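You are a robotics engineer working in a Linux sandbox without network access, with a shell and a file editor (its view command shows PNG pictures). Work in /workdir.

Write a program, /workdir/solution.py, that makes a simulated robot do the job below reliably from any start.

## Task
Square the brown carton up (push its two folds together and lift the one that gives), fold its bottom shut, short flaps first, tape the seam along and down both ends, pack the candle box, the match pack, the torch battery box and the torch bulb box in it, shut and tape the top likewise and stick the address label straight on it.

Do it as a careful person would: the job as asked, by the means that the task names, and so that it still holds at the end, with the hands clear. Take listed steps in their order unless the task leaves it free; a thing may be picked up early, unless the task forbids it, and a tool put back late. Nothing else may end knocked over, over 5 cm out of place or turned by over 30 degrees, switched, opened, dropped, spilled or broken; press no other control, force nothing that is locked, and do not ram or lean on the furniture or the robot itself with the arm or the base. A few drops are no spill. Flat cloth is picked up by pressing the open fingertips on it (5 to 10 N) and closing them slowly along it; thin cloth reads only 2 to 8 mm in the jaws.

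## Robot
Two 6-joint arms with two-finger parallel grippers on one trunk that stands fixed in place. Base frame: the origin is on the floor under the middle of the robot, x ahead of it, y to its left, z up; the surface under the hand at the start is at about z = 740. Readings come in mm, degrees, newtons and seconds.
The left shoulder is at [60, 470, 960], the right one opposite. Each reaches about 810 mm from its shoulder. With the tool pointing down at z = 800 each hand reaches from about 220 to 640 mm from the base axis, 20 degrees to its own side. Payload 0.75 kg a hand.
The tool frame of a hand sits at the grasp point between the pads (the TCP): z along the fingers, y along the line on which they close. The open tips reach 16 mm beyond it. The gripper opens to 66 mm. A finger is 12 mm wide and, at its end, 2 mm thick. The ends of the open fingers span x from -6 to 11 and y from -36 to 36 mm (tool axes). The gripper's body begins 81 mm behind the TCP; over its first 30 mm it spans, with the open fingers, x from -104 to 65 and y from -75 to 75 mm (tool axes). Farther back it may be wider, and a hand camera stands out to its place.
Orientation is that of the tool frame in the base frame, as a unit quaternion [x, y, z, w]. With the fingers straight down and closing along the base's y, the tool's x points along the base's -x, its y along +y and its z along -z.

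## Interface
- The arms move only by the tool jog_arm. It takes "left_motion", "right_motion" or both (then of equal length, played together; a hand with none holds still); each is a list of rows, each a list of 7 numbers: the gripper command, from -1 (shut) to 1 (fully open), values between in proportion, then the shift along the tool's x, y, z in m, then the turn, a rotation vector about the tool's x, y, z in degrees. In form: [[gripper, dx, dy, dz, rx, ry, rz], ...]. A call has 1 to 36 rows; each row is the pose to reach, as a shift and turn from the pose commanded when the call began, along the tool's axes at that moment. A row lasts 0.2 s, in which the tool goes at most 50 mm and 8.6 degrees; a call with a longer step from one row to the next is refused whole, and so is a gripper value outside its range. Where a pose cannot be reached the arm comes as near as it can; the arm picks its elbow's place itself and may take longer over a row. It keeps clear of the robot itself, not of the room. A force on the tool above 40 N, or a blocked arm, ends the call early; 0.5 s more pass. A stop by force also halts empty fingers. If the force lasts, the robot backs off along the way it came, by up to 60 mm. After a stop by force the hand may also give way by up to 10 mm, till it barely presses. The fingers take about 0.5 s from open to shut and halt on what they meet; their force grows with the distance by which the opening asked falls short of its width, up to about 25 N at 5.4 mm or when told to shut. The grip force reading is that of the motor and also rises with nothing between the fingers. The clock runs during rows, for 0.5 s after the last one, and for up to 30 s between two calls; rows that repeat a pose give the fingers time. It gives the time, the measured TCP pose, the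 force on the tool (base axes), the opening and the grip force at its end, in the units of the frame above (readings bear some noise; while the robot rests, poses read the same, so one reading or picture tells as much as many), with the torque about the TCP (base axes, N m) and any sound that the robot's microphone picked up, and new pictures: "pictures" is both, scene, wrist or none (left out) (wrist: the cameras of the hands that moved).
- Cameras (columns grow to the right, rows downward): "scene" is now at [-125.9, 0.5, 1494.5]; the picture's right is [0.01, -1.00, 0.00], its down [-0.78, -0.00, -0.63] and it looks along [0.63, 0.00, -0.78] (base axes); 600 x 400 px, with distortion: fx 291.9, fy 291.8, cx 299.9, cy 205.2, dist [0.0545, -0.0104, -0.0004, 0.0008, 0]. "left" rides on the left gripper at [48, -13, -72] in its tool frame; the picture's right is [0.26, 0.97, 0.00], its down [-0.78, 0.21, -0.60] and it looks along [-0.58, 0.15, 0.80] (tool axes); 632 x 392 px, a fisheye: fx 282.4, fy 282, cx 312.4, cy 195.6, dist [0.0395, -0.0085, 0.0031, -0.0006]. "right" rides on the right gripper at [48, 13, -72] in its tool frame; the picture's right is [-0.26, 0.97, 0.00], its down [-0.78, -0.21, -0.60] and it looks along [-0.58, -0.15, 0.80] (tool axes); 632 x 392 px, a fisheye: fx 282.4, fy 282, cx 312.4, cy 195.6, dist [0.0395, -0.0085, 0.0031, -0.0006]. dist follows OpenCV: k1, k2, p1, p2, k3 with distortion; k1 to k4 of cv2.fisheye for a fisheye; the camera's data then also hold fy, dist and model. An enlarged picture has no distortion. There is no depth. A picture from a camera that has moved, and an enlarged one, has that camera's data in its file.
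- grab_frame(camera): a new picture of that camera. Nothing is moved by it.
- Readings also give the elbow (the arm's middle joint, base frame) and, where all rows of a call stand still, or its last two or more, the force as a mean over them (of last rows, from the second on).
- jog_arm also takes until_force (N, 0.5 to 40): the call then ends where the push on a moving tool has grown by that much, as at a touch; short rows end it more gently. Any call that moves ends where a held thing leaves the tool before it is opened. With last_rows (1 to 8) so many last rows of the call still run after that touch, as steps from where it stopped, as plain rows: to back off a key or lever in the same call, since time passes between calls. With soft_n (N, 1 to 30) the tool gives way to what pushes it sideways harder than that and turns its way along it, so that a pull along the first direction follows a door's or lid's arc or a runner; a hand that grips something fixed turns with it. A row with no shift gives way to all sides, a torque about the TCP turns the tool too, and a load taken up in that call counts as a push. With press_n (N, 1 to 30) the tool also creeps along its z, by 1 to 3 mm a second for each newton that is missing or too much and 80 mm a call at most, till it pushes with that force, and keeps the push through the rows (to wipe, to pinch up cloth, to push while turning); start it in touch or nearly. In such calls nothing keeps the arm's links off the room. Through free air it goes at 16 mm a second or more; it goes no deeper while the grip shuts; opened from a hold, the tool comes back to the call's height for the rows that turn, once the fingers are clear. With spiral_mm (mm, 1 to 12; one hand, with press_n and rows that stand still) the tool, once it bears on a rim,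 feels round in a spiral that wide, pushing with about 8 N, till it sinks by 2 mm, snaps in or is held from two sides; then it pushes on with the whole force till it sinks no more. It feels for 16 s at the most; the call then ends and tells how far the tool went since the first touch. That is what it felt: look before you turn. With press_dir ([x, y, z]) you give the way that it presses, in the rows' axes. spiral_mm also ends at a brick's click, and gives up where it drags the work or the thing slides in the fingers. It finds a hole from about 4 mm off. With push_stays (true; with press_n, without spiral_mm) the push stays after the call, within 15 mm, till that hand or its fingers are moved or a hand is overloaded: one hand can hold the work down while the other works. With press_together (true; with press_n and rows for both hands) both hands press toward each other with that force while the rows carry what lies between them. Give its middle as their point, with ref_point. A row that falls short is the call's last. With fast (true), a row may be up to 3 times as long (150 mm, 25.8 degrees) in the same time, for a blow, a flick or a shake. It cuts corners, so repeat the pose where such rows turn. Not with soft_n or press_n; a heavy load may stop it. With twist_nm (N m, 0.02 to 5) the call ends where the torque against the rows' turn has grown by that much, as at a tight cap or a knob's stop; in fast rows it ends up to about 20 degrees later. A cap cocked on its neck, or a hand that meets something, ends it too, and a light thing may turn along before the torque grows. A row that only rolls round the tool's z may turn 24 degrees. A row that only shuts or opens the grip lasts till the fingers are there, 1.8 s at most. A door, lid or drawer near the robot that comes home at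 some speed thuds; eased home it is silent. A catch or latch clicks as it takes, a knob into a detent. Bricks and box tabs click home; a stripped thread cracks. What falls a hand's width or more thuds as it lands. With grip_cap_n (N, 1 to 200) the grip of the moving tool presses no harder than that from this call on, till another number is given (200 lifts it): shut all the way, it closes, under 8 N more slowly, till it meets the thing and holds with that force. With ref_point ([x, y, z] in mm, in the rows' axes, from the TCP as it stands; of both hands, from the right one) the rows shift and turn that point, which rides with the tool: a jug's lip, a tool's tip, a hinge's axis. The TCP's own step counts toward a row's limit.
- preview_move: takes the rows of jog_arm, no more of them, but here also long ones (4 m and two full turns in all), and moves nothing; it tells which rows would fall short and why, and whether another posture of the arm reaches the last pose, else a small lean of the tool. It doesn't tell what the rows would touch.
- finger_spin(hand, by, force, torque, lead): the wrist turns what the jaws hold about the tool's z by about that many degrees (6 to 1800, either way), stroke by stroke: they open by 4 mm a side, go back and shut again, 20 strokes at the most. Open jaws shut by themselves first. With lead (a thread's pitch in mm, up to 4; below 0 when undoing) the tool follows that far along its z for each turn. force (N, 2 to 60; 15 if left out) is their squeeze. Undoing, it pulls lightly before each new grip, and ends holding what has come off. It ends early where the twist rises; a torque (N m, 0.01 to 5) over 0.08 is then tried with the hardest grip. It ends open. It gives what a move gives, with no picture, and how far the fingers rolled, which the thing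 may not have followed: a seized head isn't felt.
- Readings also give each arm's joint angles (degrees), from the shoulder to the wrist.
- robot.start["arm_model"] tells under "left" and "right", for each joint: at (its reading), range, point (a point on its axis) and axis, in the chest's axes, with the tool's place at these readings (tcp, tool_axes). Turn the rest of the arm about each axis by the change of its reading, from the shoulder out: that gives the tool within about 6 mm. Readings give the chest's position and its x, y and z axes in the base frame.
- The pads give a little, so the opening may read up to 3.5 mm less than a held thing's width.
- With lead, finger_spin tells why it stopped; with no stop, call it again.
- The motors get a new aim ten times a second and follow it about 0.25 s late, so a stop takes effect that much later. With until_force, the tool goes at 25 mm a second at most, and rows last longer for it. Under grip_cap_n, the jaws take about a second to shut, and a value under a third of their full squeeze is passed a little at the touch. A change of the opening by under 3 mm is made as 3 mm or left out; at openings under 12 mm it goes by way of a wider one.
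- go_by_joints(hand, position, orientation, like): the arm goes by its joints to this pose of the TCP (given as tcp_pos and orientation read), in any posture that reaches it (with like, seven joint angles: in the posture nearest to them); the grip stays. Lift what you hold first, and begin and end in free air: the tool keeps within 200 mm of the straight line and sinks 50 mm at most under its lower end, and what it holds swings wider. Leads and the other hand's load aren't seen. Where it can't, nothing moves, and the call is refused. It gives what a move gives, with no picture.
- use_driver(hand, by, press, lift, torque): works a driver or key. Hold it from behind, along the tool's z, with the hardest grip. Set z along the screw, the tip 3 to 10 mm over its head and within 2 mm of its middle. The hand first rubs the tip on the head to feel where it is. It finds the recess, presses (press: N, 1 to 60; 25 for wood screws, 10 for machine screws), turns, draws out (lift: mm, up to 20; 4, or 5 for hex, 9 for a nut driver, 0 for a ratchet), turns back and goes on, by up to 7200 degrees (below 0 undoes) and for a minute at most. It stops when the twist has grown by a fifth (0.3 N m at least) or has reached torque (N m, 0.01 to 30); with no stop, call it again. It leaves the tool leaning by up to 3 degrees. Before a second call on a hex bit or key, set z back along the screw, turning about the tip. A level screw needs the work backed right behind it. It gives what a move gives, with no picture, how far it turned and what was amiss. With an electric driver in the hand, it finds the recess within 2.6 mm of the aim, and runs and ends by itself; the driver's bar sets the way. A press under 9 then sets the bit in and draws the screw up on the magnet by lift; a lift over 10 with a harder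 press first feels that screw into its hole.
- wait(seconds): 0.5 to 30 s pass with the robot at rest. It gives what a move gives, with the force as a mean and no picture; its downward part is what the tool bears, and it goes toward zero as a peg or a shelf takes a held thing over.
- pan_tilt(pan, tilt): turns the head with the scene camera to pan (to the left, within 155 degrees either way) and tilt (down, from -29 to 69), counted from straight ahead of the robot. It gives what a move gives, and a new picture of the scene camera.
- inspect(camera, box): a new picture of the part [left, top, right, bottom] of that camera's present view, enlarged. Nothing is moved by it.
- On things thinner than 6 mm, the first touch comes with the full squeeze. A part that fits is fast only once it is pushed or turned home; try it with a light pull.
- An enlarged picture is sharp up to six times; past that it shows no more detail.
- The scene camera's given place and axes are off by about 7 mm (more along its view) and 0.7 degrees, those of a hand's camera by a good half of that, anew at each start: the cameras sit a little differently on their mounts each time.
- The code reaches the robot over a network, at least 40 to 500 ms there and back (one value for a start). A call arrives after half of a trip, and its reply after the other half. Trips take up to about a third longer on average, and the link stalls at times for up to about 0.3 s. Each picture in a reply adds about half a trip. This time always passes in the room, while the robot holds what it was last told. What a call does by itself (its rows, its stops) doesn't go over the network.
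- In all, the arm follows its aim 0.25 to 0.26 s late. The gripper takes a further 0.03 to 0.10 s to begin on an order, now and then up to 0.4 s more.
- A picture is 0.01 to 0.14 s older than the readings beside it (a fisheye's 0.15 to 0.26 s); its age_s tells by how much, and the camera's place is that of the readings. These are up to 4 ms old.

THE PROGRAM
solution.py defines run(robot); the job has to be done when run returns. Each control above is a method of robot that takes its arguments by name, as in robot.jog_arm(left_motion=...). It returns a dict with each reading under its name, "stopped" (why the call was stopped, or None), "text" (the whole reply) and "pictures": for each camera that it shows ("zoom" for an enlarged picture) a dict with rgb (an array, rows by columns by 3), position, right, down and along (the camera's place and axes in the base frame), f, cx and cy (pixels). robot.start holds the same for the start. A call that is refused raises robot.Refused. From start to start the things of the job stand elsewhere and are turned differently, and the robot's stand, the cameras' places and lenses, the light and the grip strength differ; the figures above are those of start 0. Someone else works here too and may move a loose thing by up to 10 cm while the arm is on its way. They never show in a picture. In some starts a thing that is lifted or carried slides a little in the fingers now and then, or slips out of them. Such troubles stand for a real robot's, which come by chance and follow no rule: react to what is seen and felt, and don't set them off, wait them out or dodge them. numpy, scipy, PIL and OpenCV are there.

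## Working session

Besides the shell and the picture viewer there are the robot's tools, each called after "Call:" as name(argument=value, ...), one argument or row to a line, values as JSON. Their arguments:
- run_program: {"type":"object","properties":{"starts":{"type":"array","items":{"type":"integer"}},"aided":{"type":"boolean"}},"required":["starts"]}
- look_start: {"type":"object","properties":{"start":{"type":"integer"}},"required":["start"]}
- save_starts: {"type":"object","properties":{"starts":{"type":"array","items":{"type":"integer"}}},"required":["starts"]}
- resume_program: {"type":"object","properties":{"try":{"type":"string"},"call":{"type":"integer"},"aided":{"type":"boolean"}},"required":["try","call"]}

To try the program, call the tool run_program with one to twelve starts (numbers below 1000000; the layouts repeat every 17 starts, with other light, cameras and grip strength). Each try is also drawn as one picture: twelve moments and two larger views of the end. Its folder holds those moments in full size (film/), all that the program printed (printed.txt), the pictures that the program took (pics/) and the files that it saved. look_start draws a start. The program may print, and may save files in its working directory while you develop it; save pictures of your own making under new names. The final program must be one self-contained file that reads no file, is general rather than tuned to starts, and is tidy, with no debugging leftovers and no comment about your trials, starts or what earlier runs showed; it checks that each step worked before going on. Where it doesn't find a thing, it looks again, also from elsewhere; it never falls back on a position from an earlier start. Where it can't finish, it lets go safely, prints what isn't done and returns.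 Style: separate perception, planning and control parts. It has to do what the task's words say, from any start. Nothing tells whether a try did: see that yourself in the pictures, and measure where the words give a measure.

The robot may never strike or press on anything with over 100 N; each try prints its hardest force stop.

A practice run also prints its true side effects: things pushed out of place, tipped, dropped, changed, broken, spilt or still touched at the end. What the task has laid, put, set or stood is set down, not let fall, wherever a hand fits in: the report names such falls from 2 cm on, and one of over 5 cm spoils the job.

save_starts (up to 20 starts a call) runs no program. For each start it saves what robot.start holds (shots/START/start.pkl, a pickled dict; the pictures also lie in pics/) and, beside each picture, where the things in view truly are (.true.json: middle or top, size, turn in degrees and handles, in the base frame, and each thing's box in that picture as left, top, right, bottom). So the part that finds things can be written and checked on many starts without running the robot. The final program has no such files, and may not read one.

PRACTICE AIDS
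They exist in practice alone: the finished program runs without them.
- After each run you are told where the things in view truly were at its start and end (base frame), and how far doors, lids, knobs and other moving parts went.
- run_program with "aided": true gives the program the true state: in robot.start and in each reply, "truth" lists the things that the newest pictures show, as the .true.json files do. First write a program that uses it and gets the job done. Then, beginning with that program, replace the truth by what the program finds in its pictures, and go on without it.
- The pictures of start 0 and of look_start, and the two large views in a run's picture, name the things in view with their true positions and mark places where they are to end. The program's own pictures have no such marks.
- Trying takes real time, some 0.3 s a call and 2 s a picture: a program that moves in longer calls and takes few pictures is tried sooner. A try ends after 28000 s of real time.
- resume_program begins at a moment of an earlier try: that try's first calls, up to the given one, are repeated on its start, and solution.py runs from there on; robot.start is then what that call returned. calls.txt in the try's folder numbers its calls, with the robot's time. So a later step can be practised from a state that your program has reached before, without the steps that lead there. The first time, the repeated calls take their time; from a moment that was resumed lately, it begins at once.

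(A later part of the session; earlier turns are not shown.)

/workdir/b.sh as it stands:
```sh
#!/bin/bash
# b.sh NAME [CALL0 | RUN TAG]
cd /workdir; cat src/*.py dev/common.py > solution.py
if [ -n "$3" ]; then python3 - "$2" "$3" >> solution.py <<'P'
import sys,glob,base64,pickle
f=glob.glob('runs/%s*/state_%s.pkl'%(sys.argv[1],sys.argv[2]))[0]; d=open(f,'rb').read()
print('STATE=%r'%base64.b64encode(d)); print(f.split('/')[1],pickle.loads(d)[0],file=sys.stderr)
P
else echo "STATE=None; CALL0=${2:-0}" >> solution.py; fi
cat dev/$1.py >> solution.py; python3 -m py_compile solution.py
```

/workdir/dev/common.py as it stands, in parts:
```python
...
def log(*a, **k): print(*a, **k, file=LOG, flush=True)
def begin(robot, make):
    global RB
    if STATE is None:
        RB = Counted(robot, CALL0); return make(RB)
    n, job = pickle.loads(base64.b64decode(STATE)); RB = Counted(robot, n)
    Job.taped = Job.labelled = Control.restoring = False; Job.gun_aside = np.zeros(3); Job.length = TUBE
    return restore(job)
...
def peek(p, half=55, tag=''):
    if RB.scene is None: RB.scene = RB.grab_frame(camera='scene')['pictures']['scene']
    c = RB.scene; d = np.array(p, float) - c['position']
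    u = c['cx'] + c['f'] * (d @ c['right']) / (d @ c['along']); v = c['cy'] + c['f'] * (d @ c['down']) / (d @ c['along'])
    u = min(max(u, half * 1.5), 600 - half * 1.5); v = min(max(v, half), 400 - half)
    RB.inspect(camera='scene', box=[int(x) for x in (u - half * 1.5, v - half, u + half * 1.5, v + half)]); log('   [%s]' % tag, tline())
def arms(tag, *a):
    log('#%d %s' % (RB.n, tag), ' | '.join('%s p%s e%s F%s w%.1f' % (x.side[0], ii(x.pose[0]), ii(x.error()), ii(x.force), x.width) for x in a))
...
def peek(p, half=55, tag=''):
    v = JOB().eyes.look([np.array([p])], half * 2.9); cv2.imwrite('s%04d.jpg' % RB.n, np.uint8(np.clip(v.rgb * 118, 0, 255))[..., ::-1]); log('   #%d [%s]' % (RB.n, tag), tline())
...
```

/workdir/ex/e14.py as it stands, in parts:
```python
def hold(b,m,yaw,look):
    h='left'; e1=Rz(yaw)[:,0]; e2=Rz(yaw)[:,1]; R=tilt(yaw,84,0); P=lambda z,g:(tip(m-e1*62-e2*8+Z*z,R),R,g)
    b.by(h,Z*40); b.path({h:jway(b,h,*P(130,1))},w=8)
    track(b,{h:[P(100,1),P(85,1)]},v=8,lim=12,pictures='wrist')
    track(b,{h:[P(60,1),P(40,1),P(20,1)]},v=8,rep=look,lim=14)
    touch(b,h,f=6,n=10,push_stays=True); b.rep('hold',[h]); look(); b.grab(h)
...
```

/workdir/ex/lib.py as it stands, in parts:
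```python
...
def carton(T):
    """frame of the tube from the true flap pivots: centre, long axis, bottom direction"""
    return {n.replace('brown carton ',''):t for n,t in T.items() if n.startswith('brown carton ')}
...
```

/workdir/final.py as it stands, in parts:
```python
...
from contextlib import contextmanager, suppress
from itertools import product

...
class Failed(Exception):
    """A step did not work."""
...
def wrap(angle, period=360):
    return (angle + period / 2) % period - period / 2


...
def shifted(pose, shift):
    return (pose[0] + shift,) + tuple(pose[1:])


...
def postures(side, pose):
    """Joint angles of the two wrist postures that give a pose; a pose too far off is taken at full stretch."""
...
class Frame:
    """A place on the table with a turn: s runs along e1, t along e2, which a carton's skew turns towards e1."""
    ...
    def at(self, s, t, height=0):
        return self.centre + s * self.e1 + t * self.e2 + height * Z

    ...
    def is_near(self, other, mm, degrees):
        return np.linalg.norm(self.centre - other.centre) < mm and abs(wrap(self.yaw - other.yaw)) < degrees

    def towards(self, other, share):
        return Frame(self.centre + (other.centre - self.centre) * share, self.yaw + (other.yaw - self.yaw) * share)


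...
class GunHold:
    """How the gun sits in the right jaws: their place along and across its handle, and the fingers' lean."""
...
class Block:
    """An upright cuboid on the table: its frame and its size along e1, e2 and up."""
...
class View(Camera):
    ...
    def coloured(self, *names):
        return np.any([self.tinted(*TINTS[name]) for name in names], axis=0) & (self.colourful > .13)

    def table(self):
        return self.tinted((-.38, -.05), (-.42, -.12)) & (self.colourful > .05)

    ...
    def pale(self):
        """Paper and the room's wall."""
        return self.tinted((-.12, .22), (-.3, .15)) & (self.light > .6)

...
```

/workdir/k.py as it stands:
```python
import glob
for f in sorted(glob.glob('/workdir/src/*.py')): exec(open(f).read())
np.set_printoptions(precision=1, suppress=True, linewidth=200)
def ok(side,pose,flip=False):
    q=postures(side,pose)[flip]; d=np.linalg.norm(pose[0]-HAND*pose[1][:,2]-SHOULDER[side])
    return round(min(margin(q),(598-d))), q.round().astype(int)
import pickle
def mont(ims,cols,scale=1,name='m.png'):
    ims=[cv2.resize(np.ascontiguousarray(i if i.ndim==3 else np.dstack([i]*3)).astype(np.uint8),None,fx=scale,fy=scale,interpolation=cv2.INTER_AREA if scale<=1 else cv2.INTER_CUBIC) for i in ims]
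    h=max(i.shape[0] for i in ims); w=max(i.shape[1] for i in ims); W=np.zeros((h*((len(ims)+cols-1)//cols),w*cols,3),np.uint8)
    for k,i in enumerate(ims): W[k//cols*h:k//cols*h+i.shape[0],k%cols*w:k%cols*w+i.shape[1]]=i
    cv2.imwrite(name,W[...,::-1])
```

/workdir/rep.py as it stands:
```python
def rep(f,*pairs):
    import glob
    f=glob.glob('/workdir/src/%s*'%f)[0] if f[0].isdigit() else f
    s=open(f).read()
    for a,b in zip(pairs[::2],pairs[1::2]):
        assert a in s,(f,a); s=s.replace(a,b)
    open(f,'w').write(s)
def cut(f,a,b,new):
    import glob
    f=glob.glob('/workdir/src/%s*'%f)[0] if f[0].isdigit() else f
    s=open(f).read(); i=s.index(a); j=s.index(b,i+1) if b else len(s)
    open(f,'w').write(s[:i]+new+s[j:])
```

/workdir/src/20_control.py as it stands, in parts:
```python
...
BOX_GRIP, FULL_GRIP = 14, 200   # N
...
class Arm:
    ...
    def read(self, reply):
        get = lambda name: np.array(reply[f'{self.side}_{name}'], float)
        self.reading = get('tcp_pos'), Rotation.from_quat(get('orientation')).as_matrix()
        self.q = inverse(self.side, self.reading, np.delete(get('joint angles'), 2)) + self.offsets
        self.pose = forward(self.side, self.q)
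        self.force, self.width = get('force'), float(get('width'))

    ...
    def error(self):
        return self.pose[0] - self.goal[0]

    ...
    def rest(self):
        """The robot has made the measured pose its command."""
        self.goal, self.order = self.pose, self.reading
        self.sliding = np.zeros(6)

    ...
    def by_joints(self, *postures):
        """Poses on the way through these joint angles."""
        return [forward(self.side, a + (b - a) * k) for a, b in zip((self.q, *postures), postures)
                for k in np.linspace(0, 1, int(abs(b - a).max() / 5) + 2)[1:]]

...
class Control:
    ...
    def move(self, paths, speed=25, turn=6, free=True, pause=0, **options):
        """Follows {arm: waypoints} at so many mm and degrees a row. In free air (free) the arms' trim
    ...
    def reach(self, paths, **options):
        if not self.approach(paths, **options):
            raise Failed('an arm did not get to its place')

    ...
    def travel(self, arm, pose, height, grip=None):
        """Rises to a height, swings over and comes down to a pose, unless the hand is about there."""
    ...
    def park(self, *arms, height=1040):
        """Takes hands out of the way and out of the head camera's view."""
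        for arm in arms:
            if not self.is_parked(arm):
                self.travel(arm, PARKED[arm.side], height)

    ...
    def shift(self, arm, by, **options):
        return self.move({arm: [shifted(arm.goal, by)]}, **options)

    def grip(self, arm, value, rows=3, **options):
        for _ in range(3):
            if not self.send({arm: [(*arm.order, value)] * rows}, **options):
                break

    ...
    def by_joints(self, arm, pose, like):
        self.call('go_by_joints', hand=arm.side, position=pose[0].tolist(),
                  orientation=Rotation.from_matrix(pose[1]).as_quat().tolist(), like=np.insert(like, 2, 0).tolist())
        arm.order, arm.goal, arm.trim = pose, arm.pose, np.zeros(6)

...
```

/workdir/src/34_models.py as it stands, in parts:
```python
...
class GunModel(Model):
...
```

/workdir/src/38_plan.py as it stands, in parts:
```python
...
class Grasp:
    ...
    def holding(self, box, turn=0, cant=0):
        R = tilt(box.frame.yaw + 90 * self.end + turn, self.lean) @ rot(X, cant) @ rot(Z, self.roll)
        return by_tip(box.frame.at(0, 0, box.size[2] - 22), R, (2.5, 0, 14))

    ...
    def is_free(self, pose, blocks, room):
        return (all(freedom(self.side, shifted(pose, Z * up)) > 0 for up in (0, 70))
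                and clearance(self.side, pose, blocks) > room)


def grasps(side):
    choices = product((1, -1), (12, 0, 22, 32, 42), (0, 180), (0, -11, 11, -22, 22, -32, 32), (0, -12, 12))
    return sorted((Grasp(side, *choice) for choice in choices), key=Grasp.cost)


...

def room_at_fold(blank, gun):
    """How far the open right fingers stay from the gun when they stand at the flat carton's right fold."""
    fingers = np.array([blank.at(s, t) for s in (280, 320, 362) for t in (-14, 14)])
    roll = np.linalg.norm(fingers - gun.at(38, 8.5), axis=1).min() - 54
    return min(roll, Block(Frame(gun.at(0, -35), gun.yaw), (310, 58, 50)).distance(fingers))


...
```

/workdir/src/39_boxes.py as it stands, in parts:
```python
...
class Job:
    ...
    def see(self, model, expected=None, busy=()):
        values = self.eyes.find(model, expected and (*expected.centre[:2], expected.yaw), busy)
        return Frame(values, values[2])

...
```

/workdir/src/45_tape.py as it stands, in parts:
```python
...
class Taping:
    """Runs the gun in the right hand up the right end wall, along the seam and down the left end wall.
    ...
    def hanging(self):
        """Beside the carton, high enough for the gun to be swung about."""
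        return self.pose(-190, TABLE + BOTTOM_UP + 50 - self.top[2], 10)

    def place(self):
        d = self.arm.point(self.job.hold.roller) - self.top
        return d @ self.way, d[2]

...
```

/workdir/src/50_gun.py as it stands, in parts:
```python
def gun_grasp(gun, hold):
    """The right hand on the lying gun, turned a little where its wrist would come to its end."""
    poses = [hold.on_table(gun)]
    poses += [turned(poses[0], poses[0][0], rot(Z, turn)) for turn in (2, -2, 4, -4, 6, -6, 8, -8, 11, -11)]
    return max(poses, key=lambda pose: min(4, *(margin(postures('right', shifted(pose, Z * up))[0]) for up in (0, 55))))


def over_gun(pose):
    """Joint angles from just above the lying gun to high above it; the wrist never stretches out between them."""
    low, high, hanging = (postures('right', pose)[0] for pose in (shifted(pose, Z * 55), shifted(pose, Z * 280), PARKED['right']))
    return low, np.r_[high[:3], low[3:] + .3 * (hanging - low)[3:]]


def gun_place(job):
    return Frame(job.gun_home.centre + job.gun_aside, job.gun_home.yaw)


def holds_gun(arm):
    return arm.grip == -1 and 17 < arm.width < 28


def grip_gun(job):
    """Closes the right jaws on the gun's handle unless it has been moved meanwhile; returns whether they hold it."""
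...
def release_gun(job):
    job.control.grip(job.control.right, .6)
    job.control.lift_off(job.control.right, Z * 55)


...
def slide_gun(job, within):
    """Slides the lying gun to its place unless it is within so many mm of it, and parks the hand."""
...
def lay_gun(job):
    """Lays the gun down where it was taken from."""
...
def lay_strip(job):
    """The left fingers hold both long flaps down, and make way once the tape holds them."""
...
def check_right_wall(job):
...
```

```bash
cd /workdir && sed -n 132,181p runs/117_start66/log.txt | cut -c1-170; cat src/50_gun.py
```

```text
   #318 see tape gun (403,-630,12) q0.74 0.03 | (404,-630,769) 13.0 t0
[-49.9  17.4 136.3  85.7  36.4  40.8]
#323 gun r p(371,-657,767) e(2,-1,1) F(-2,4,3) w21.8
#326 gun r p(552,-365,1148) e(0,-7,4) F(-12,0,-10) w21.8
[ -2.7   9.8  73.7  42.6  71.5 -50.1]
   #327 see carton (362,-191,-42,1,88,88,90,90,7) q0.96 0.01 | bbf=90; bw=91; carton (304,-250,871) y-42 t90; fbf=90; lbf=92; lw=88; gun (559,-373,1106) y132 t91; rbf=93;
#328 lean 18 l p(321,-151,943) e(-1,2,0) F(1,-5,20) w49.0
   #330 see tape gun (-180,-2,42) q0.90 0.08 | (579,-386,1009) 137.0 t90
   roll -129 -72 40 -> -127.3 -67.9 y -1.7 (-8,-1,-4) w 21.8
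   roll -129 -69 40 -> -127.3 -65.6 y -1.4 (-2,-3,-7) w 21.8
   roll -129 -57 40 -> -127.3 -52.3 y 1.4 (6,-4,-11) w 21.8
   roll -129 -44 40 -> -127.5 -38.5 y 1.8 (8,-3,-11) w 21.8
   roll -129 -30 40 -> -127.2 -23.6 y 0.9 (10,-4,-9) w 22.0
   roll -129 -16 40 -> -127.2 -10.5 y 1.4 (6,-3,-11) w 22.0
   roll -129 -7 40 -> -126.9 -2.9 y 1.0 (7,-4,-11) w 22.0
   roll -129 -4 40 -> -121.2 9.3 y 0.9 (4,-2,-8) w 22.0
   roll -129 -1 40 -> -114.3 14.8 y 2.2 (3,0,-7) w 22.0
   roll -110 15 40 -> -102.1 18.3 y -3.2 (16,-2,-4) w 21.8
   roll -112 18 32 -> -106.2 15.8 y -5.9 (16,-2,-3) w 21.8
   roll -112 16 20 -> -105.6 13.2 y -3.6 (13,0,-1) w 21.8
   roll -111 13 6 -> -101.7 12.5 y -1.2 (11,0,4) w 21.8
   roll -85 13 4 -> -99.9 12.1 y -9.4 (9,1,7) w 21.8
   roll -67 13 3 -> -82.4 12.4 y -3.5 (7,-1,8) w 21.8
   roll -50 13 2 -> -63.7 12.4 y 0.6 (7,2,8) w 21.8
   roll -33 13 0 -> -44.0 12.4 y 1.1 (8,2,7) w 21.8
   roll -27 13 -1 -> -36.9 12.7 y 0.6 (8,3,8) w 21.8
   roll -10 13 -2 -> -17.5 12.9 y 0.4 (9,4,5) w 21.8
   roll 7 13 -3 -> -0.0 13.0 y 3.0 (7,4,6) w 21.8
   roll 23 13 -4 -> 21.0 12.8 y 1.6 (6,5,4) w 21.8
   roll 40 13 -5 -> 40.7 12.9 y 0.5 (5,3,2) w 21.8
      press 6 6.8 (403,-156,930) (1,-1,4) (-3,4,6)
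#376 lean 16 l p(404,-140,938) e(1,1,0) F(-2,2,19) w0.0
   roll 60 13 -7 -> 62.3 12.8 y -0.8 (-2,-4,-2) w 21.8
   roll 80 13 -8 -> 85.1 12.9 y 2.3 (-1,-6,-2) w 21.8
   roll 100 13 -10 -> 107.9 13.1 y 0.1 (-1,-6,-2) w 21.8
   roll 133 -7 -70 -> 132.1 -7.0 y -0.8 (-1,-6,-3) w 21.8
   roll 133 -11 -70 -> 132.0 -8.6 y -1.2 (-4,2,0) w 21.8
   roll 133 -27 -70 -> 131.9 -25.1 y -0.5 (-4,5,-1) w 21.8
   roll 133 -42 -67 -> 131.7 -38.7 y 0.1 (-6,15,-7) w 21.8
   roll 133 -55 -63 -> 131.3 -51.4 y 1.7 (-8,16,-6) w 21.8
   roll 133 -67 -58 -> 130.8 -63.7 y 2.2 (-5,15,-7) w 21.8
   roll 133 -67 -49 -> 130.2 -64.4 y 1.3 (-5,11,-7) w 21.8
   roll 133 -67 -40 -> 130.9 -59.4 y 3.4 (-6,15,-4) w 21.8
   #404 see carton (364,-189,-42,2,88,88,90,90,2) q0.94 0.01 | bbf=90; bw=91; carton (305,-247,871) y-42 t90; fbf=90; lbf=91; gun (559,-372,1094) y126 t92; rbf=93; rw=88
gaps None 0.0 1.0
gaps left 0.0 1.0
  !#407 stopped in row 35 (right hand): the held thing left the tool; the commanded pose is now the measured one []
#410 laid r p(380,-663,775) e(7,-6,6) F(-2,4,4) w0.0
   #413 see tape gun (498,-813,12) q0.00 0.09 | (527,-880,769) 98.0 t0
   #415 see tape gun (526,-885,95) q0.08 0.00 | (527,-880,769) 98.0 t0


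def gun_grasp(gun, hold):
    """The right hand on the lying gun, turned a little where its wrist would come to its end."""
    poses = [hold.on_table(gun)]
    poses += [turned(poses[0], poses[0][0], rot(Z, turn)) for turn in (2, -2, 4, -4, 6, -6, 8, -8, 11, -11)]
    return max(poses, key=lambda pose: min(4, *(margin(postures('right', shifted(pose, Z * up))[0]) for up in (0, 55))))


def over_gun(pose):
    """Joint angles from just above the lying gun to high above it; the wrist never stretches out between them."""
    low, high, hanging = (postures('right', pose)[0] for pose in (shifted(pose, Z * 55), shifted(pose, Z * 280), PARKED['right']))
    return low, np.r_[high[:3], low[3:] + .3 * (hanging - low)[3:]]


def gun_place(job):
    return Frame(job.gun_home.centre + job.gun_aside, job.gun_home.yaw)


def holds_gun(arm):
    return arm.grip == -1 and 17 < arm.width < 28


def grip_gun(job):
    """Closes the right jaws on the gun's handle unless it has been moved meanwhile; returns whether they hold it."""
    control, arm, before = job.control, job.control.right, job.gun
    job.hold = GunHold()
    pose = gun_grasp(before, job.hold)
    low, high = over_gun(pose)
    way = arm.by_joints(low) if abs(arm.q - low).max() < 30 else arm.by_joints(high, low)
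    control.go({arm: [(*pose, .5) for pose in way]}, speed=30, turn=8)
    job.gun = job.see(GunModel(), before, [control.left])
    if not job.gun.is_near(before, 12, 8):
        job.gun_home = Frame(job.gun.centre - job.gun_aside, job.gun.yaw)
        return False
    if control.is_parked(arm):
        return False
    pose = job.hold.on_table(job.gun)[0], pose[1]
    control.reach({arm: [shifted(pose, Z * 45)]}, within=1.5, speed=15); log(arm.q)
    if not control.move({arm: [pose]}, speed=8, free=False) and arm.error()[2] < 6:
        control.grip(arm, -1, 5, grip_cap_n=FULL_GRIP); arms('gun', arm)
    if not holds_gun(arm):
        release_gun(job)
    return holds_gun(arm)


def release_gun(job):
    job.control.grip(job.control.right, .6)
    job.control.lift_off(job.control.right, Z * 55)


def take_gun(job):
    control, arm = job.control, job.control.right
    for _ in range(5):
        if grip_gun(job):
            _, high = over_gun(arm.goal)
            control.shift(arm, Z * 55, speed=10)
            if holds_gun(arm):
                control.move({arm: arm.by_joints(high, postures('right', Taping(job).hanging())[0])}, speed=20, turn=5); arms('gun', arm); log(arm.q)
            if holds_gun(arm):
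                return
            control.grip(arm, .6)
            control.park(arm)
            job.gun = job.see(GunModel(), job.gun, [control.left])
    raise Failed('the tape gun could not be picked up')


def slide_gun(job, within):
    """Slides the lying gun to its place unless it is within so many mm of it, and parks the hand."""
    control, arm = job.control, job.control.right
    for _ in range(5):
        place = gun_place(job)
        if job.gun.is_near(place, within, 21):
            return control.park(arm)
        if grip_gun(job):
            control.move({arm: [shifted(gun_grasp(place, job.hold), Z * 2)]}, speed=5, turn=2, free=False, pause=2)
            release_gun(job)
            job.gun = job.see(GunModel(), place, [control.left])
    raise Failed('the tape gun did not get to its place')


def make_room_for_blank(job):
    """Slides the gun aside, until it has been used for the last time, if the right hand would meet it at the fold."""
    if room_at_fold(job.site.blank_place(job.carton, job.gun), job.gun) < 12:
        job.gun_aside = Y * min(-40, -630 - job.gun_home.centre[1])
        slide_gun(job, 18)


def lay_gun(job):
    """Lays the gun down where it was taken from."""
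    control, arm = job.control, job.control.right
    if not job.site.boxes:
        job.gun_aside = np.zeros(3)
    home = gun_place(job)
    if holds_gun(arm):
        pose = gun_grasp(home, GunHold(*job.hold.values[:2]))
        low, high = over_gun(pose)
        control.move({arm: arm.by_joints(high, low)}, speed=20, turn=5)
        control.move({arm: [shifted(pose, Z * 2)]}, speed=5, free=False, pause=2); arms('laid', arm)
        release_gun(job)
    job.gun = job.see(GunModel(), home, [control.left])
    slide_gun(job, 30)


def lay_strip(job):
    """The left fingers hold both long flaps down, and make way once the tape holds them."""
    control, left = job.control, job.control.left
    if not job.taped and not left.push:
        raise Failed('the long flaps have come open')
    if not holds_gun(control.right):
        take_gun(job)
    if job.taped:
        carton = job.see_standing(held=True)
        hold_down(job, by_tip(carton.at(-55, 0, job.height + 2), tilt(carton.yaw - 20, 52)), 14)
    job.see_standing(held=True)
    taping = Taping(job)
    control.lean(left, 18)
    try:
        taping.up_right_wall(); peek(taping.top, 60)
        taping.along_top(min(-25, (left.point() - taping.top) @ taping.way - 80), 6, 0); peek(taping.top, 60)
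        job.taped = True
        control.lift_off(left, Z * 50 + taping.way * 30)
        beside = holding_down(job, 5, 54, -47)
        control.go({left: [(*pose, -1) for pose in left.swing(shifted(beside, vec(-5, 130, 50)))]})
        taping.along_top(40, 0, -5)
        hold_down(job, beside, 16)
        taping.along_top(100, -5, -10); peek(taping.top, 60)
        taping.down_left_wall(); peek(taping.top, 60)
    finally:
        taping.lift()
        if job.taped:
            let_go(job)
        taping.go_back()
    job.see_standing(held=True)
    bare = job.bare_share()
    job.taped = bare < .9
    if bare > .06 or job.bare_share('left') > .3:
        raise Failed('the tape has gaps')


def check_right_wall(job):
    control, arm, R = job.control, job.control.right, tilt(job.carton.yaw + 170, 20)
    pose = by_tip(job.carton.at(HALF_LONG, 0, job.height - 25), R, HAND_CAMERA + 220 * HAND_CAMERA_AXIS)
    control.travel(arm, pose, TABLE + job.height + 120, 1)
    bare = job.bare_share('right')
    control.park(arm)
    if bare > .3:
        raise Failed('the tape does not go down the right wall')


def shut_and_tape(job):
    if not job.taped:
        close_long_flaps(job); mark('close_long_flaps' + ('' if job.site.boxes else '2'), job)
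    try:
        attempt(job, lay_strip, withdraw=False)
    finally:
        lay_gun(job)
    check_right_wall(job)
```

```bash
cd /workdir && cat > /tmp/v.py <<'EOF'
exec(open('k.py').read())
fs=['s0413','s0415','s0419','s0423','s0428']
ims=[cv2.resize(cv2.imread('runs/117_start66/%s.jpg'%f),(600,400))[...,::-1] for f in fs]
import glob
f=sorted(glob.glob('runs/117_start66/pics/*scene.png'),key=lambda f:int(f.split('/')[-1].split('_')[0]))
print(f[:8])
ims.append(cv2.imread(f[4])[...,::-1])
mont(ims,3,.7)
EOF
python3 /tmp/v.py; sed -n '/^class GunHold/,/^class Taping/p' src/45_tape.py; sed -n '/^def search/,$p' src/32_fit.py src/34_models.py | head -70; sed -n 400,412p runs/117_start66/calls.txt
```

```text
['runs/117_start66/pics/000_scene.png', 'runs/117_start66/pics/004_scene.png', 'runs/117_start66/pics/218_scene.png', 'runs/117_start66/pics/220_scene.png', 'runs/117_start66/pics/222_scene.png', 'runs/117_start66/pics/224_scene.png', 'runs/117_start66/pics/240_scene.png', 'runs/117_start66/pics/242_scene.png']
def search(view, model, values, turns):
    """The place and turn in this picture that suit the thing best."""
    fit, trials = Fit(view, model.shape, model.mark(view), model.outside(view)), []
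    for turn in turns:
        trial = vec(*values) + np.eye(len(values))[2] * turn
        shift, score = fit.slide(trial, 3)
        middle = np.vstack(model.shape(trial)).mean(axis=0)
        trial[:2] += (view.on_level(view.project(middle) + shift, middle[2] - TABLE) - middle)[:2]
        trials.append((score, trial))
    return [trial for _, trial in sorted(trials, key=lambda pair: -pair[0])]


def measure(view, model, trials):
    """The thing's numbers, refined from the best of these trials; None if the picture does not bear them out."""
    fit = Fit(view, model.shape, model.inside(view), model.outside(view))
    results = [fit.refine(trial, model.spread) for trial in trials]
    qualities, mark = np.array([fit.quality(values) for values in results]), model.mark(view)
    marks = [mark[view.cover(model.shape(values)) > 0] for values in results]
    explained = vec(*map(np.sum, marks))
    best = np.argmax(qualities @ (1, -3) + 2 * explained / max(explained.max(), 1))
    values, (outline, stray) = results[best], qualities[best]
    seen(view, model, values, outline, stray)
    if outline < model.least_outline or stray > model.most_stray or explained[best] <= .15 * marks[best].size:
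        return None
    return values
400 651.3 s jog_arm
401 656.9 s jog_arm
402 664.9 s jog_arm
403 666.4 s jog_arm
404 666.6 s inspect
405 667.2 s inspect
406 667.5 s inspect
407 675.8 s jog_arm
408 676.8 s jog_arm
409 684.7 s jog_arm
410 689.0 s jog_arm
411 691.1 s jog_arm
412 692.7 s jog_arm
```

View /workdir/m.png

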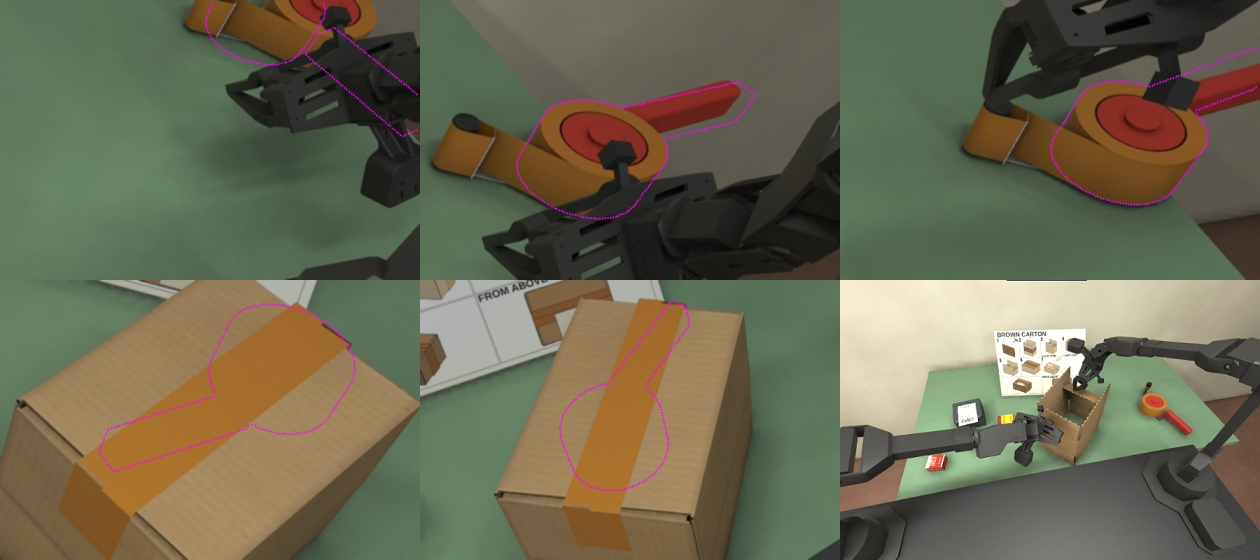

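```bash
cd /workdir && grep -n "class GunHold" src/*.py; sed -n '/^class GunHold/,/^class [A-Z]/p' src/30_things.py; grep -n -B1 -A3 "^ROLLER_ON_GUN\|^TAPE_ROLL\|^GUN_HANDLE" src/30_things.py; sed -n '/^class Frame/,/^class Block/p' src/30_things.py; sed -n '/^class Model/,/^class BoxM/p' src/34_models.py;  sed -n '/def quality/,/^$/p' src/32_fit.py; sed -n '/def coloured/,/def colour_of/p' src/32_fit.py; grep -n "HUES" -A3 src/3*.py | head -8
```

```text
src/30_things.py:60:class GunHold:
class GunHold:
    """How the gun sits in the right jaws: their place along and across its handle, and the fingers' lean."""

    def __init__(self, along=-180, across=-3, lean=42):
        self.values, self.place, self.axes = (along, across, lean), vec(along, 32, across), tilt(0, lean, 180)
        self.roller = -self.axes.T @ self.place     # in the tool's axes

    def hand(self, roller, gun_axes):
        return roller + gun_axes @ self.place, gun_axes @ self.axes

    def on_table(self, gun):
        return self.hand(gun.at(*ROLLER_ON_GUN), rot(Z, gun.yaw))


class Block:
53-# The gun's axes run from its handle to its roller, towards its blade and, as it lies, up.
54:ROLLER_ON_GUN = vec(141.5, -50.5, 29)       # from the table under the gun's middle
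55:TAPE_ROLL = np.array([(54 * cos(a) - 103.5, 54 * sin(a) + 59, w) for a in range(0, 360, 15) for w in (-25, 25)])
56-TAPE_BAND = np.array([(u, v, w) for u, v in ((-110, 5), (0, -12), (9, -9), (12, 0), (9, 9), (0, 12)) for w in (-25, 25)])
57:GUN_HANDLE = np.array(list(product((-295, -161), (21, 43), (-16, 16))), float)
58-
59-
60-class GunHold:
class Frame:
    """A place on the table with a turn: s runs along e1, t along e2, which a carton's skew turns towards e1."""

    def __init__(self, centre, yaw, skew=0.):
        self.centre, self.yaw, self.skew = vec(centre[0], centre[1], TABLE), yaw, skew
        self.e1, self.e2 = heading(yaw), heading(yaw + 90 - skew)

    def at(self, s, t, height=0):
        return self.centre + s * self.e1 + t * self.e2 + height * Z

    def local(self, point):
        d = point - self.centre
        return vec(d @ self.e1, d @ self.e2, d[2])

    def crease(self, side, height):
        """For a standing carton: the middle of a wall's upper crease, and the ways out of and along that wall."""
        s, t = WALLS[side]
        along = self.e2 if s else self.e1
        out = np.cross(along, Z) * (s - t)
        return self.at(s * HALF_LONG, t * HALF_WIDE, height - 4 * abs(s)), out, along

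    def is_near(self, other, mm, degrees):
        return np.linalg.norm(self.centre - other.centre) < mm and abs(wrap(self.yaw - other.yaw)) < degrees

    def towards(self, other, share):
        return Frame(self.centre + (other.centre - self.centre) * share, self.yaw + (other.yaw - self.yaw) * share)


def on_flap(hinge, out, angle, radius, off=0):
    """A point beside a flap that is folded inward from upright by an angle; off counts from its outer face."""
    return hinge + radius * (Z * cos(angle) - out * sin(angle)) + off * (out * cos(angle) + Z * sin(angle))


LABEL = 76, 114, 75                 # its sides, and how high it lies on the feeder
BOXES = {'candle box': (50, 115, 36), 'torch bulb box': (40, 70, 34),
         'match pack': (52, 74, 30), 'torch battery box': (54, 60, 31)}


ROLLER = 12.            # radius of the tape gun's roller
# The gun's axes run from its handle to its roller, towards its blade and, as it lies, up.
ROLLER_ON_GUN = vec(141.5, -50.5, 29)       # from the table under the gun's middle
TAPE_ROLL = np.array([(54 * cos(a) - 103.5, 54 * sin(a) + 59, w) for a in range(0, 360, 15) for w in (-25, 25)])
TAPE_BAND = np.array([(u, v, w) for u, v in ((-110, 5), (0, -12), (9, -9), (12, 0), (9, 9), (0, 12)) for w in (-25, 25)])
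GUN_HANDLE = np.array(list(product((-295, -161), (21, 43), (-16, 16))), float)


class GunHold:
    """How the gun sits in the right jaws: their place along and across its handle, and the fingers' lean."""

    def __init__(self, along=-180, across=-3, lean=42):
        self.values, self.place, self.axes = (along, across, lean), vec(along, 32, across), tilt(0, lean, 180)
        self.roller = -self.axes.T @ self.place     # in the tool's axes

    def hand(self, roller, gun_axes):
        return roller + gun_axes @ self.place, gun_axes @ self.axes

    def on_table(self, gun):
        return self.hand(gun.at(*ROLLER_ON_GUN), rot(Z, gun.yaw))


class Block:
class Model:
    """How a thing looks. Its numbers are x, y, yaw and then those of its parts that move."""
    period, usual = 180, (400, 0, -80)      # the turn after which it looks the same; where a search sets out
    spread = 15, 15, 10
    least_outline, most_stray = .65, .09

    def mark(self, view):
        """Pixels of a colour that tells it from other things."""
        return self.inside(view)

    def outside(self, view):
        return view.table()


class BoxModel(Model):
    def quality(self, values):
        """How much of the outline lies on an edge, counting at least a third of it however much is hidden,
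        and the share of the shape that shows its background."""
        bodies = self.shape(values)
        weights, normals = self.view.outline(bodies)
        if not len(normals):
            return 0., 1.
        pixels = weights @ self.view.project(np.vstack(bodies))
        gaps, found = self.edges(pixels, normals, 5)
        found &= abs(gaps) < 3.5
        in_sight = found | (across(self.inside + self.outside, pixels, normals, vec(-4, 4)).min(axis=1) > .9)
        return found.mean() / max(in_sight.mean(), 1 / 3), self.outside[self.view.cover(bodies) > 0].mean()
    def coloured(self, *names):
        return np.any([self.tinted(*TINTS[name]) for name in names], axis=0) & (self.colourful > .13)

    def table(self):
        return self.tinted((-.38, -.05), (-.42, -.12)) & (self.colourful > .05)

    def card(self):
        return self.tinted((.02, .5), (-.8, -.24)) & (self.red + self.blue < 0) & (self.colourful > .1) & ~self.floor

    def tape(self):
        return (self.red - self.blue > .98) & (self.red > .3) & (self.colourful > .1)

    def white(self):
        return self.tinted((-.12, .12), (-.22, .15)) & (self.light > .85)

    def pale(self):
        """Paper and the room's wall."""
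        return self.tinted((-.12, .22), (-.3, .15)) & (self.light > .6)

    def grey(self):
        """The robot and the label feeder."""
        return (self.colourful < .1) & (self.light < .85)

    def cover(self, bodies):
        """The pixels that convex bodies, each given by its corners, cover."""
        mask = np.zeros(self.light.shape, np.uint8)
        for body in bodies:
            cv2.fillConvexPoly(mask, cv2.convexHull(np.int32(self.project(body) * 16)), 1, shift=4)
        return mask

    def outline(self, bodies, spacing=4):
        """Points of the bodies' joint outline, as weights of their corners, and the outward normals there."""
        corners = self.project(np.vstack(bodies))
        weights, normals, first, single = [], [], 0, np.eye(len(corners))
        for body in bodies:
            hull = cv2.convexHull(np.float32(corners[first:first + len(body)]), returnPoints=False)[:, 0] + first
            first += len(body)
            for a, b in zip(hull, np.roll(hull, -1)):
                edge = corners[b] - corners[a]
                count = int(np.linalg.norm(edge) / spacing + .7)
                shares = (np.arange(count) + .5) / max(count, 1)
                weights += list(np.outer(1 - shares, single[a]) + np.outer(shares, single[b]))
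                normals += [unit((edge[1], -edge[0]))] * count if count else []
        weights, normals = np.array(weights), np.array(normals)
        free = across(1 - self.cover(bodies), weights @ corners, normals, vec(2, 5)).min(axis=1) > .9
        return weights[free], normals[free]


def across(image, pixels, normals, steps):
    """The image's values along short lines through these pixels."""
    at = np.float32(pixels[:, None] + normals[:, None] * steps[:, None])
    return cv2.remap(np.float32(image), at[..., 0], at[..., 1], cv2.INTER_LINEAR)


class Fit:
    """Fits a shape, a function from numbers to convex bodies, to a picture. Of its pixels some show the
    thing's colours (inside), some what can only lie behind it (outside); the rest may hide it."""

    def __init__(self, view, shape, inside, outside):
        self.view, self.shape = view, shape
        self.inside, self.outside = np.float32(inside), np.float32(outside & ~inside)

    def slide(self, values, weight=1):
        """The shift in pixels at which the shape covers the thing best, and how many pixels speak for it.
        Those of the thing's own colours count with this weight."""
        mask = self.view.cover(self.shape(values))
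        wider = cv2.dilate(mask, np.ones((13, 13)))
        left, top, width, height = cv2.boundingRect(wider)
        if not width:
            return np.zeros(2), -np.inf
        body, rim = (np.float32(part)[top:top + height, left:left + width] for part in (mask, wider - mask))
        score = sum(cv2.matchTemplate(np.pad(image, 60), stencil, cv2.TM_CCORR)
                    for image, stencil in ((self.inside, weight * body - rim), (self.outside, rim / weight ** 2 - body)))
        _, best, _, corner = cv2.minMaxLoc(score)
        return vec(*corner) - 60 - (left, top), best

    def edges(self, pixels, normals, reach):
        """How far along each normal the thing's edge lies, and whether there is one."""
        steps = np.arange(-reach - 4, reach + 5.)
        inner, outer = (cv2.blur(across(image, pixels, normals, steps), (3, 1)) for image in (self.inside, self.outside))
        strength = inner[:, 2:-6] * outer[:, 6:-2]
        best = np.argmax(strength * (1 - .3 * abs(steps[4:-4]) / reach), axis=1)
        near = strength ** 4 * (abs(np.arange(strength.shape[1]) - best[:, None]) <= 2) + 1e-12
        return near @ steps[4:-4] / near.sum(axis=1), strength.max(axis=1) > .35

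    def refine(self, values, spread, reaches=(24, 24, 12, 12, 6, 4)):
        """Draws the outline onto the edges; spread tells how far each number may be off."""
        start = values = vec(*values)
        spread = vec(*spread)
        corners = lambda at: self.view.project(np.vstack(self.shape(at)))
        for reach in reaches:
            weights, normals = self.view.outline(self.shape(values))
            if not len(normals):
                break
            here = corners(values)
            gaps, found = self.edges(weights @ here, normals, reach)
            slopes = np.column_stack([((weights @ (corners(values + nudge) - here)) * normals).sum(axis=1) * 100
                                      for nudge in np.diag(spread) / 100])
            step = np.zeros(len(values))
            for _ in range(4):
                trust = found / (1 + ((gaps - slopes @ step) / (reach / 3)) ** 2) / 20
                step = np.linalg.solve(slopes.T * trust @ slopes + np.eye(len(step)),
                                       slopes.T @ (trust * gaps) + (start - values) / spread)
            values = values + step * spread
        return values

    def quality(self, values):
        """How much of the outline lies on an edge, counting at least a third of it however much is hidden,
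        and the share of the shape that shows its background."""
        bodies = self.shape(values)
        weights, normals = self.view.outline(bodies)
        if not len(normals):
            return 0., 1.
        pixels = weights @ self.view.project(np.vstack(bodies))
        gaps, found = self.edges(pixels, normals, 5)
        found &= abs(gaps) < 3.5
        in_sight = found | (across(self.inside + self.outside, pixels, normals, vec(-4, 4)).min(axis=1) > .9)
        return found.mean() / max(in_sight.mean(), 1 / 3), self.outside[self.view.cover(bodies) > 0].mean()
```

```bash
cd /workdir && sed -n '/^class View/,/def coloured/p' src/32_fit.py; grep -n "^TINTS" -A4 src/32_fit.py; sed -n '/^class HeldGunModel/,/^class [A-Z]/p' src/34_models.py; sed -n '/^class Block/,$p' src/30_things.py
```

```text
class View(Camera):
    """An enlarged picture, freed of its colour cast."""

    def __init__(self, picture, mount, white, table=None):
        super().__init__(picture, mount)
        self.rgb = (cv2.GaussianBlur(np.float32(picture['rgb']), (0, 0), .9) + 1) / np.float32(white)
        self.red, self.blue = (np.log(self.rgb[..., channel] / self.rgb[..., 1]) for channel in (0, 2))
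        self.light = self.rgb.max(axis=2)               # 1 on the table
        self.colourful = self.light - self.rgb.min(axis=2)
        self.floor = np.zeros(self.light.shape, bool)   # it may be as brown as card
        if table is not None:
            self.floor = self.cover([np.array([(x, y, TABLE + z) for x, y in table for z in (0, 280)])]) == 0

    def tinted(self, red, blue):
        return (red[0] < self.red) & (self.red < red[1]) & (blue[0] < self.blue) & (self.blue < blue[1])

    def colour_of_light(self):
        """For a picture that still has its colour cast: what the table tells of it."""
        table = self.tinted((-.45, .06), (-.55, 0)) & (self.red + self.blue < -.28) & (self.light > 45)
        if table.mean() < .03:
            raise Failed('the table is not in sight')
        return np.median(self.rgb[table], axis=0) / np.exp(np.insert(TABLE_TINT, 1, 0))

    def coloured(self, *names):
6:TINTS = {'blue': ((-9, -.3), (.12, 9)), 'green': ((-9, -.45), (-9, -.3)), 'red': ((.75, 9), (-.9, .4)),
7-         'yellow': ((-.05, .4), (-9, -1.1)), 'pale yellow': ((-.1, .15), (-9, -.72)), 'orange': ((.28, .75), (-9, -.8))}
8-
9-
10-class Camera:
class HeldGunModel(GunModel):
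    """The gun in a hand that has this pose; its numbers are those of a GunHold."""
    spread, least_outline, most_stray = (12, 8, 8), .5, .2

    def __init__(self, pose):
        self.pose = pose

    def shape(self, values):
        hold = GunHold(*values)
        return [self.pose[0] + (body - hold.place) @ hold.axes @ self.pose[1].T for body in (TAPE_ROLL, TAPE_BAND, GUN_HANDLE)]

    def inside(self, view):
        return closed(view.tape() | (view.red > .5), 7)

    def outside(self, view):
        return view.table() | view.white() | view.card() & (view.red - view.blue < .7)


class LabelModel(Model):
class Block:
    """An upright cuboid on the table: its frame and its size along e1, e2 and up."""

    def __init__(self, frame, size):
        self.frame, self.size = frame, vec(*size)

    def distance(self, points):
        """How far the nearest of these points is outside it."""
        d = points - self.frame.centre
        return np.max([abs(d @ self.frame.e1) - self.size[0] / 2, abs(d @ self.frame.e2) - self.size[1] / 2,
                       d[:, 2] - self.size[2]], axis=0).min()

    def corners(self, base=0):
        return np.array([self.frame.at(s * self.size[0], t * self.size[1], height)
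                         for s, t, height in product((-.5, .5), (-.5, .5), (base, self.size[2]))])

    def outline(self):
        return np.array([self.frame.at(s * self.size[0], t * self.size[1])
                         for s in np.linspace(-.5, .5, 5) for t in np.linspace(-.5, .5, 5)])

    def gap(self, other):
        return min(self.distance(other.outline()), other.distance(self.outline()))


BASE_PLATE = Block(Frame((-135, 0), 0), (600, 1600, 93))
```

```bash
cd /workdir && grep -n "\.towards(" src/*.py | cut -c1-150; cat > /tmp/e.py <<'EOF'
from rep import *
rep('00', "from itertools import product", "from itertools import product, takewhile")
rep('34', "class HeldGunModel(GunModel):", '''class FallenGunModel(GunModel):
    """The gun anywhere on the table, also over its edge; its red parts tell it from tape on the carton."""
    most_stray = .15

    def mark(self, view):
        return view.coloured('red')

    def outside(self, view):
        return view.table() | view.pale()


class HeldGunModel(GunModel):''')
rep('38', "def room_at_fold(blank, gun):", '''def plan_gun_slide(gun, place, blocks):
    """The longest part of a fallen gun's way to its place that one grasp of its handle allows: [(gun, hand's pose)]."""
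    def step(grasp, share):
        now = gun.towards(Frame(place.centre, gun.yaw + wrap(place.yaw - gun.yaw)), share)
        pose = grasp.holding(Block(Frame(now.at(-65, -18.5), now.yaw - 90), (22, 134, 42)), cant=grasp.cant)
        return grasp.is_free(pose, [Block(Frame(now.at(38, 8.5), now.yaw), (100, 100, 56)), *blocks], 3) and (now, pose)

    return max((list(takewhile(bool, (step(grasp, share) for share in np.linspace(0, 1, 13))))
                for grasp in grasps('right') if not grasp.turn), key=len)


def room_at_fold(blank, gun):''')
cut('50', "def take_gun(job):", "def slide_gun(", '''def recover_gun(job):
    """Slides the gun back to about its place from wherever it has fallen."""
    control, arm = job.control, job.control.right
    control.grip(arm, .6)
    for _ in range(6):
        control.park(arm)
        job.gun = job.see(FallenGunModel(), job.gun, [control.left])
        if job.gun.is_near(gun_place(job), 30, 15):
            return
        way = plan_gun_slide(job.gun, gun_place(job), [Block(job.carton, (240, 170, job.height + 20))]); log('gun way', len(way))
        if len(way) < 2:
            break
        job.gun, pose = way[-1][0], way[0][1]
        control.travel(arm, shifted(pose, Z * 70), 980, .6)
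        control.reach({arm: [shifted(pose, Z * 45)]}, within=1.5, speed=15)
        if not control.move({arm: [pose]}, speed=8, free=False) and arm.error()[2] < 6:
            control.grip(arm, -1, 5, grip_cap_n=FULL_GRIP); arms('fallen gun', arm); log(arm.q); peek(pose[0], 60)
        if holds_gun(arm):
            control.move({arm: [pose for _, pose in way]}, speed=8, turn=3, free=False, pause=2); arms('slid', arm)
        release_gun(job)
    raise Failed('the tape gun has fallen to where it cannot be fetched from')


def take_gun(job):
    control, arm = job.control, job.control.right
    for _ in range(5):
        if grip_gun(job):
            _, high = over_gun(arm.goal)
            control.shift(arm, Z * 55, speed=10)
            if holds_gun(arm):
                control.move({arm: arm.by_joints(high, postures('right', Taping(job).hanging())[0])}, speed=20, turn=5); arms('gun', arm); log(arm.q)
            if holds_gun(arm):
                return
            recover_gun(job)
    raise Failed('the tape gun could not be picked up')


''')
cut('50', "    home = gun_place(job)\n", "def lay_strip(", '''    pose = gun_grasp(gun_place(job), GunHold(*job.hold.values[:2]))
    low, high = over_gun(pose)
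    if holds_gun(arm):
        control.move({arm: arm.by_joints(high, low)}, speed=20, turn=5)
    if holds_gun(arm):
        control.move({arm: [shifted(pose, Z * 2)]}, speed=5, free=False, pause=2); arms('laid', arm)
        release_gun(job)
        job.gun = job.see(GunModel(), gun_place(job), [control.left])
    else:
        recover_gun(job)
    slide_gun(job, 30)


''')
EOF
PYTHONPATH=. python3 /tmp/e.py; ls runs/117_start66/state*; cat > dev/g2.py <<'EOF'
@guarded
def run(robot):
    global THE_JOB
    THE_JOB = job = begin(robot, None); RB.n = 407
    c = job.control
    for a in c.left, c.right: a.read(robot.start); a.rest(); a.push = None
    c.right.grip = -1; c.left.grip = -1; job.taped = True
    job.flaps.update({k: 90 for k in job.flaps})
    lay_gun(job); check_right_wall(job); mark('shut_and_tape', job)
EOF
./b.sh g2 117_start66 close_long_flaps
```

```text
src/39_boxes.py:139:    way = [Block(box.frame.towards(place, k), (box.size[1], box.size[1], 1)) for k in np.linspace(0, 1, 9)]
src/40_square.py:30:        job.carton = blank.towards(target, .6)
src/41_turn.py:12:    return [rolled(start.towards(end, k), first + 90 * k, length, 8 if k < 1 else 2) for k in np.linspace(0, 1, 10)[1:]]
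runs/117_start66/state_clear_work_place.pkl
runs/117_start66/state_close_long_flaps.pkl
runs/117_start66/state_fold_short_flaps.pkl
runs/117_start66/state_lock_tube.pkl
runs/117_start66/state_square_up.pkl
runs/117_start66/state_stand_up.pkl
runs/117_start66/state_surveyed.pkl117_start66 316
```

Call:
resume_program(
  try="117_start66",
  call=407,
  aided=true,
)

```text
start 66: the program ran to its end; ended at 688 s after 9 calls; force stops 0; side effects: none; picture: runs/118_start66/film.png
truly, at the start (base frame, mm): brown carton middle [333.0, -149.0, 742.0], turned -56.0 degrees; candle box middle [396.0, 187.0, 758.0], turned 156.0 degrees; brown carton inside top [296.0, -174.0, 823.0], turned -56.0 degrees; match pack middle [491.0, 72.0, 755.0], turned 0.0 degrees; torch battery box middle [335.0, 352.0, 755.0], turned -5.0 degrees; torch bulb box middle [324.0, 43.0, 757.0], turned 48.0 degrees; address label middle [516.0, 227.0, 815.0], turned -83.0 degrees; brown carton left wall middle [313.0, -120.0, 748.0], turned to 2.0 degrees (shut 90.0, open 0.0); brown carton back wall middle [423.0, -281.0, 751.0], turned to 178.0 degrees (shut 90.0, open 0.0); brown carton front top flap middle [409.0, -97.0, 742.0], turned to 0.0 degrees (shut 90.0, open 0.0); brown carton left top flap middle [386.0, -71.0, 748.0], turned to 0.0 degrees (shut 90.0, open 0.0); brown carton back top flap middle [498.0, -230.0, 751.0], turned to 0.0 degrees (shut 90.0, open 0.0); brown carton front bottom flap middle [257.0, -200.0, 742.0], turned to 0.0 degrees (shut 90.0, open 0.0); brown carton left bottom flap middle [241.0, -169.0, 748.0], turned to 0.0 degrees (shut 90.0, open 0.0); brown carton back bottom flap middle [347.0, -332.0, 751.0], turned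 to 0.0 degrees (shut 90.0, open 0.0); label feeder middle [542.0, 230.0, 777.0], turned -83.0 degrees
truly, at the end (base frame, mm): brown carton middle [305.0, -247.0, 871.0], turned -42.0 degrees; candle box middle [396.0, 187.0, 758.0], turned 156.0 degrees; brown carton inside top [359.0, -186.0, 916.0], turned -42.0 degrees; match pack middle [491.0, 72.0, 755.0], turned 0.0 degrees; torch battery box middle [335.0, 352.0, 755.0], turned -5.0 degrees; torch bulb box middle [435.0, 382.0, 757.0], turned 78.0 degrees; address label middle [516.0, 227.0, 815.0], turned -83.0 degrees; brown carton right bottom flap middle [419.0, -238.0, 916.0], turned to 93.2 degrees (shut 90.0, open 0.0); brown carton right wall middle [449.0, -265.0, 871.0], turned to 88.3 degrees (shut 90.0, open 0.0); brown carton front bottom flap middle [332.0, -217.0, 922.0], turned to 90.3 degrees (shut 90.0, open 0.0); label feeder middle [542.0, 230.0, 777.0], turned -83.0 degrees; brown carton right top flap middle [448.0, -266.0, 784.0], turned to 0.0 degrees (shut 90.0, open 0.0); brown carton front top flap middle [306.0, -246.0, 780.0], turned to 1.9 degrees (shut 90.0, open 0.0); brown carton back bottom flap middle [390.0, -159.0, 922.0], turned to 90.4 degrees (shut 90.0, open 0.0); brown carton left bottom flap middle [304.0, -138.0, 917.0], turned to 91.4 degrees (shut 90.0, open 0.0); brown carton back wall middle [417.0, -128.0, 871.0], turned to 91.7 degrees (shut 90.0, open 0.0)
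truly, parts that move: brown carton left wall turns from 90 (shut) to 0 (open) degrees: 2 at the start, 2 to 135 on the way, 88.3 at the end; brown carton back wall turns from 90 (shut) to 0 (open) degrees: 178 at the start, 45 to 178 on the way, 91.7 at the end; brown carton front top flap turns from 90 (shut) to 0 (open) degrees: 0 at the start, 0 to 6.7 on the way, 1.9 at the end; brown carton left top flap turns from 90 (shut) to 0 (open) degrees: 0 at the start, 0 to 0 on the way, -0 at the end; brown carton back top flap turns from 90 (shut) to 0 (open) degrees: 0 at the start, -0.7 to 3 on the way, 1.7 at the end; brown carton front bottom flap turns from 90 (shut) to 0 (open) degrees: 0 at the start, -3.3 to 90.5 on the way, 90.3 at the end; brown carton left bottom flap turns from 90 (shut) to 0 (open) degrees: 0 at the start, 0 to 153.2 on the way, 91.4 at the end; brown carton back bottom flap turns from 90 (shut) to 0 (open) degrees: 0 at the start, -9.8 to 90.4 on the way, 90.4 at the end
```

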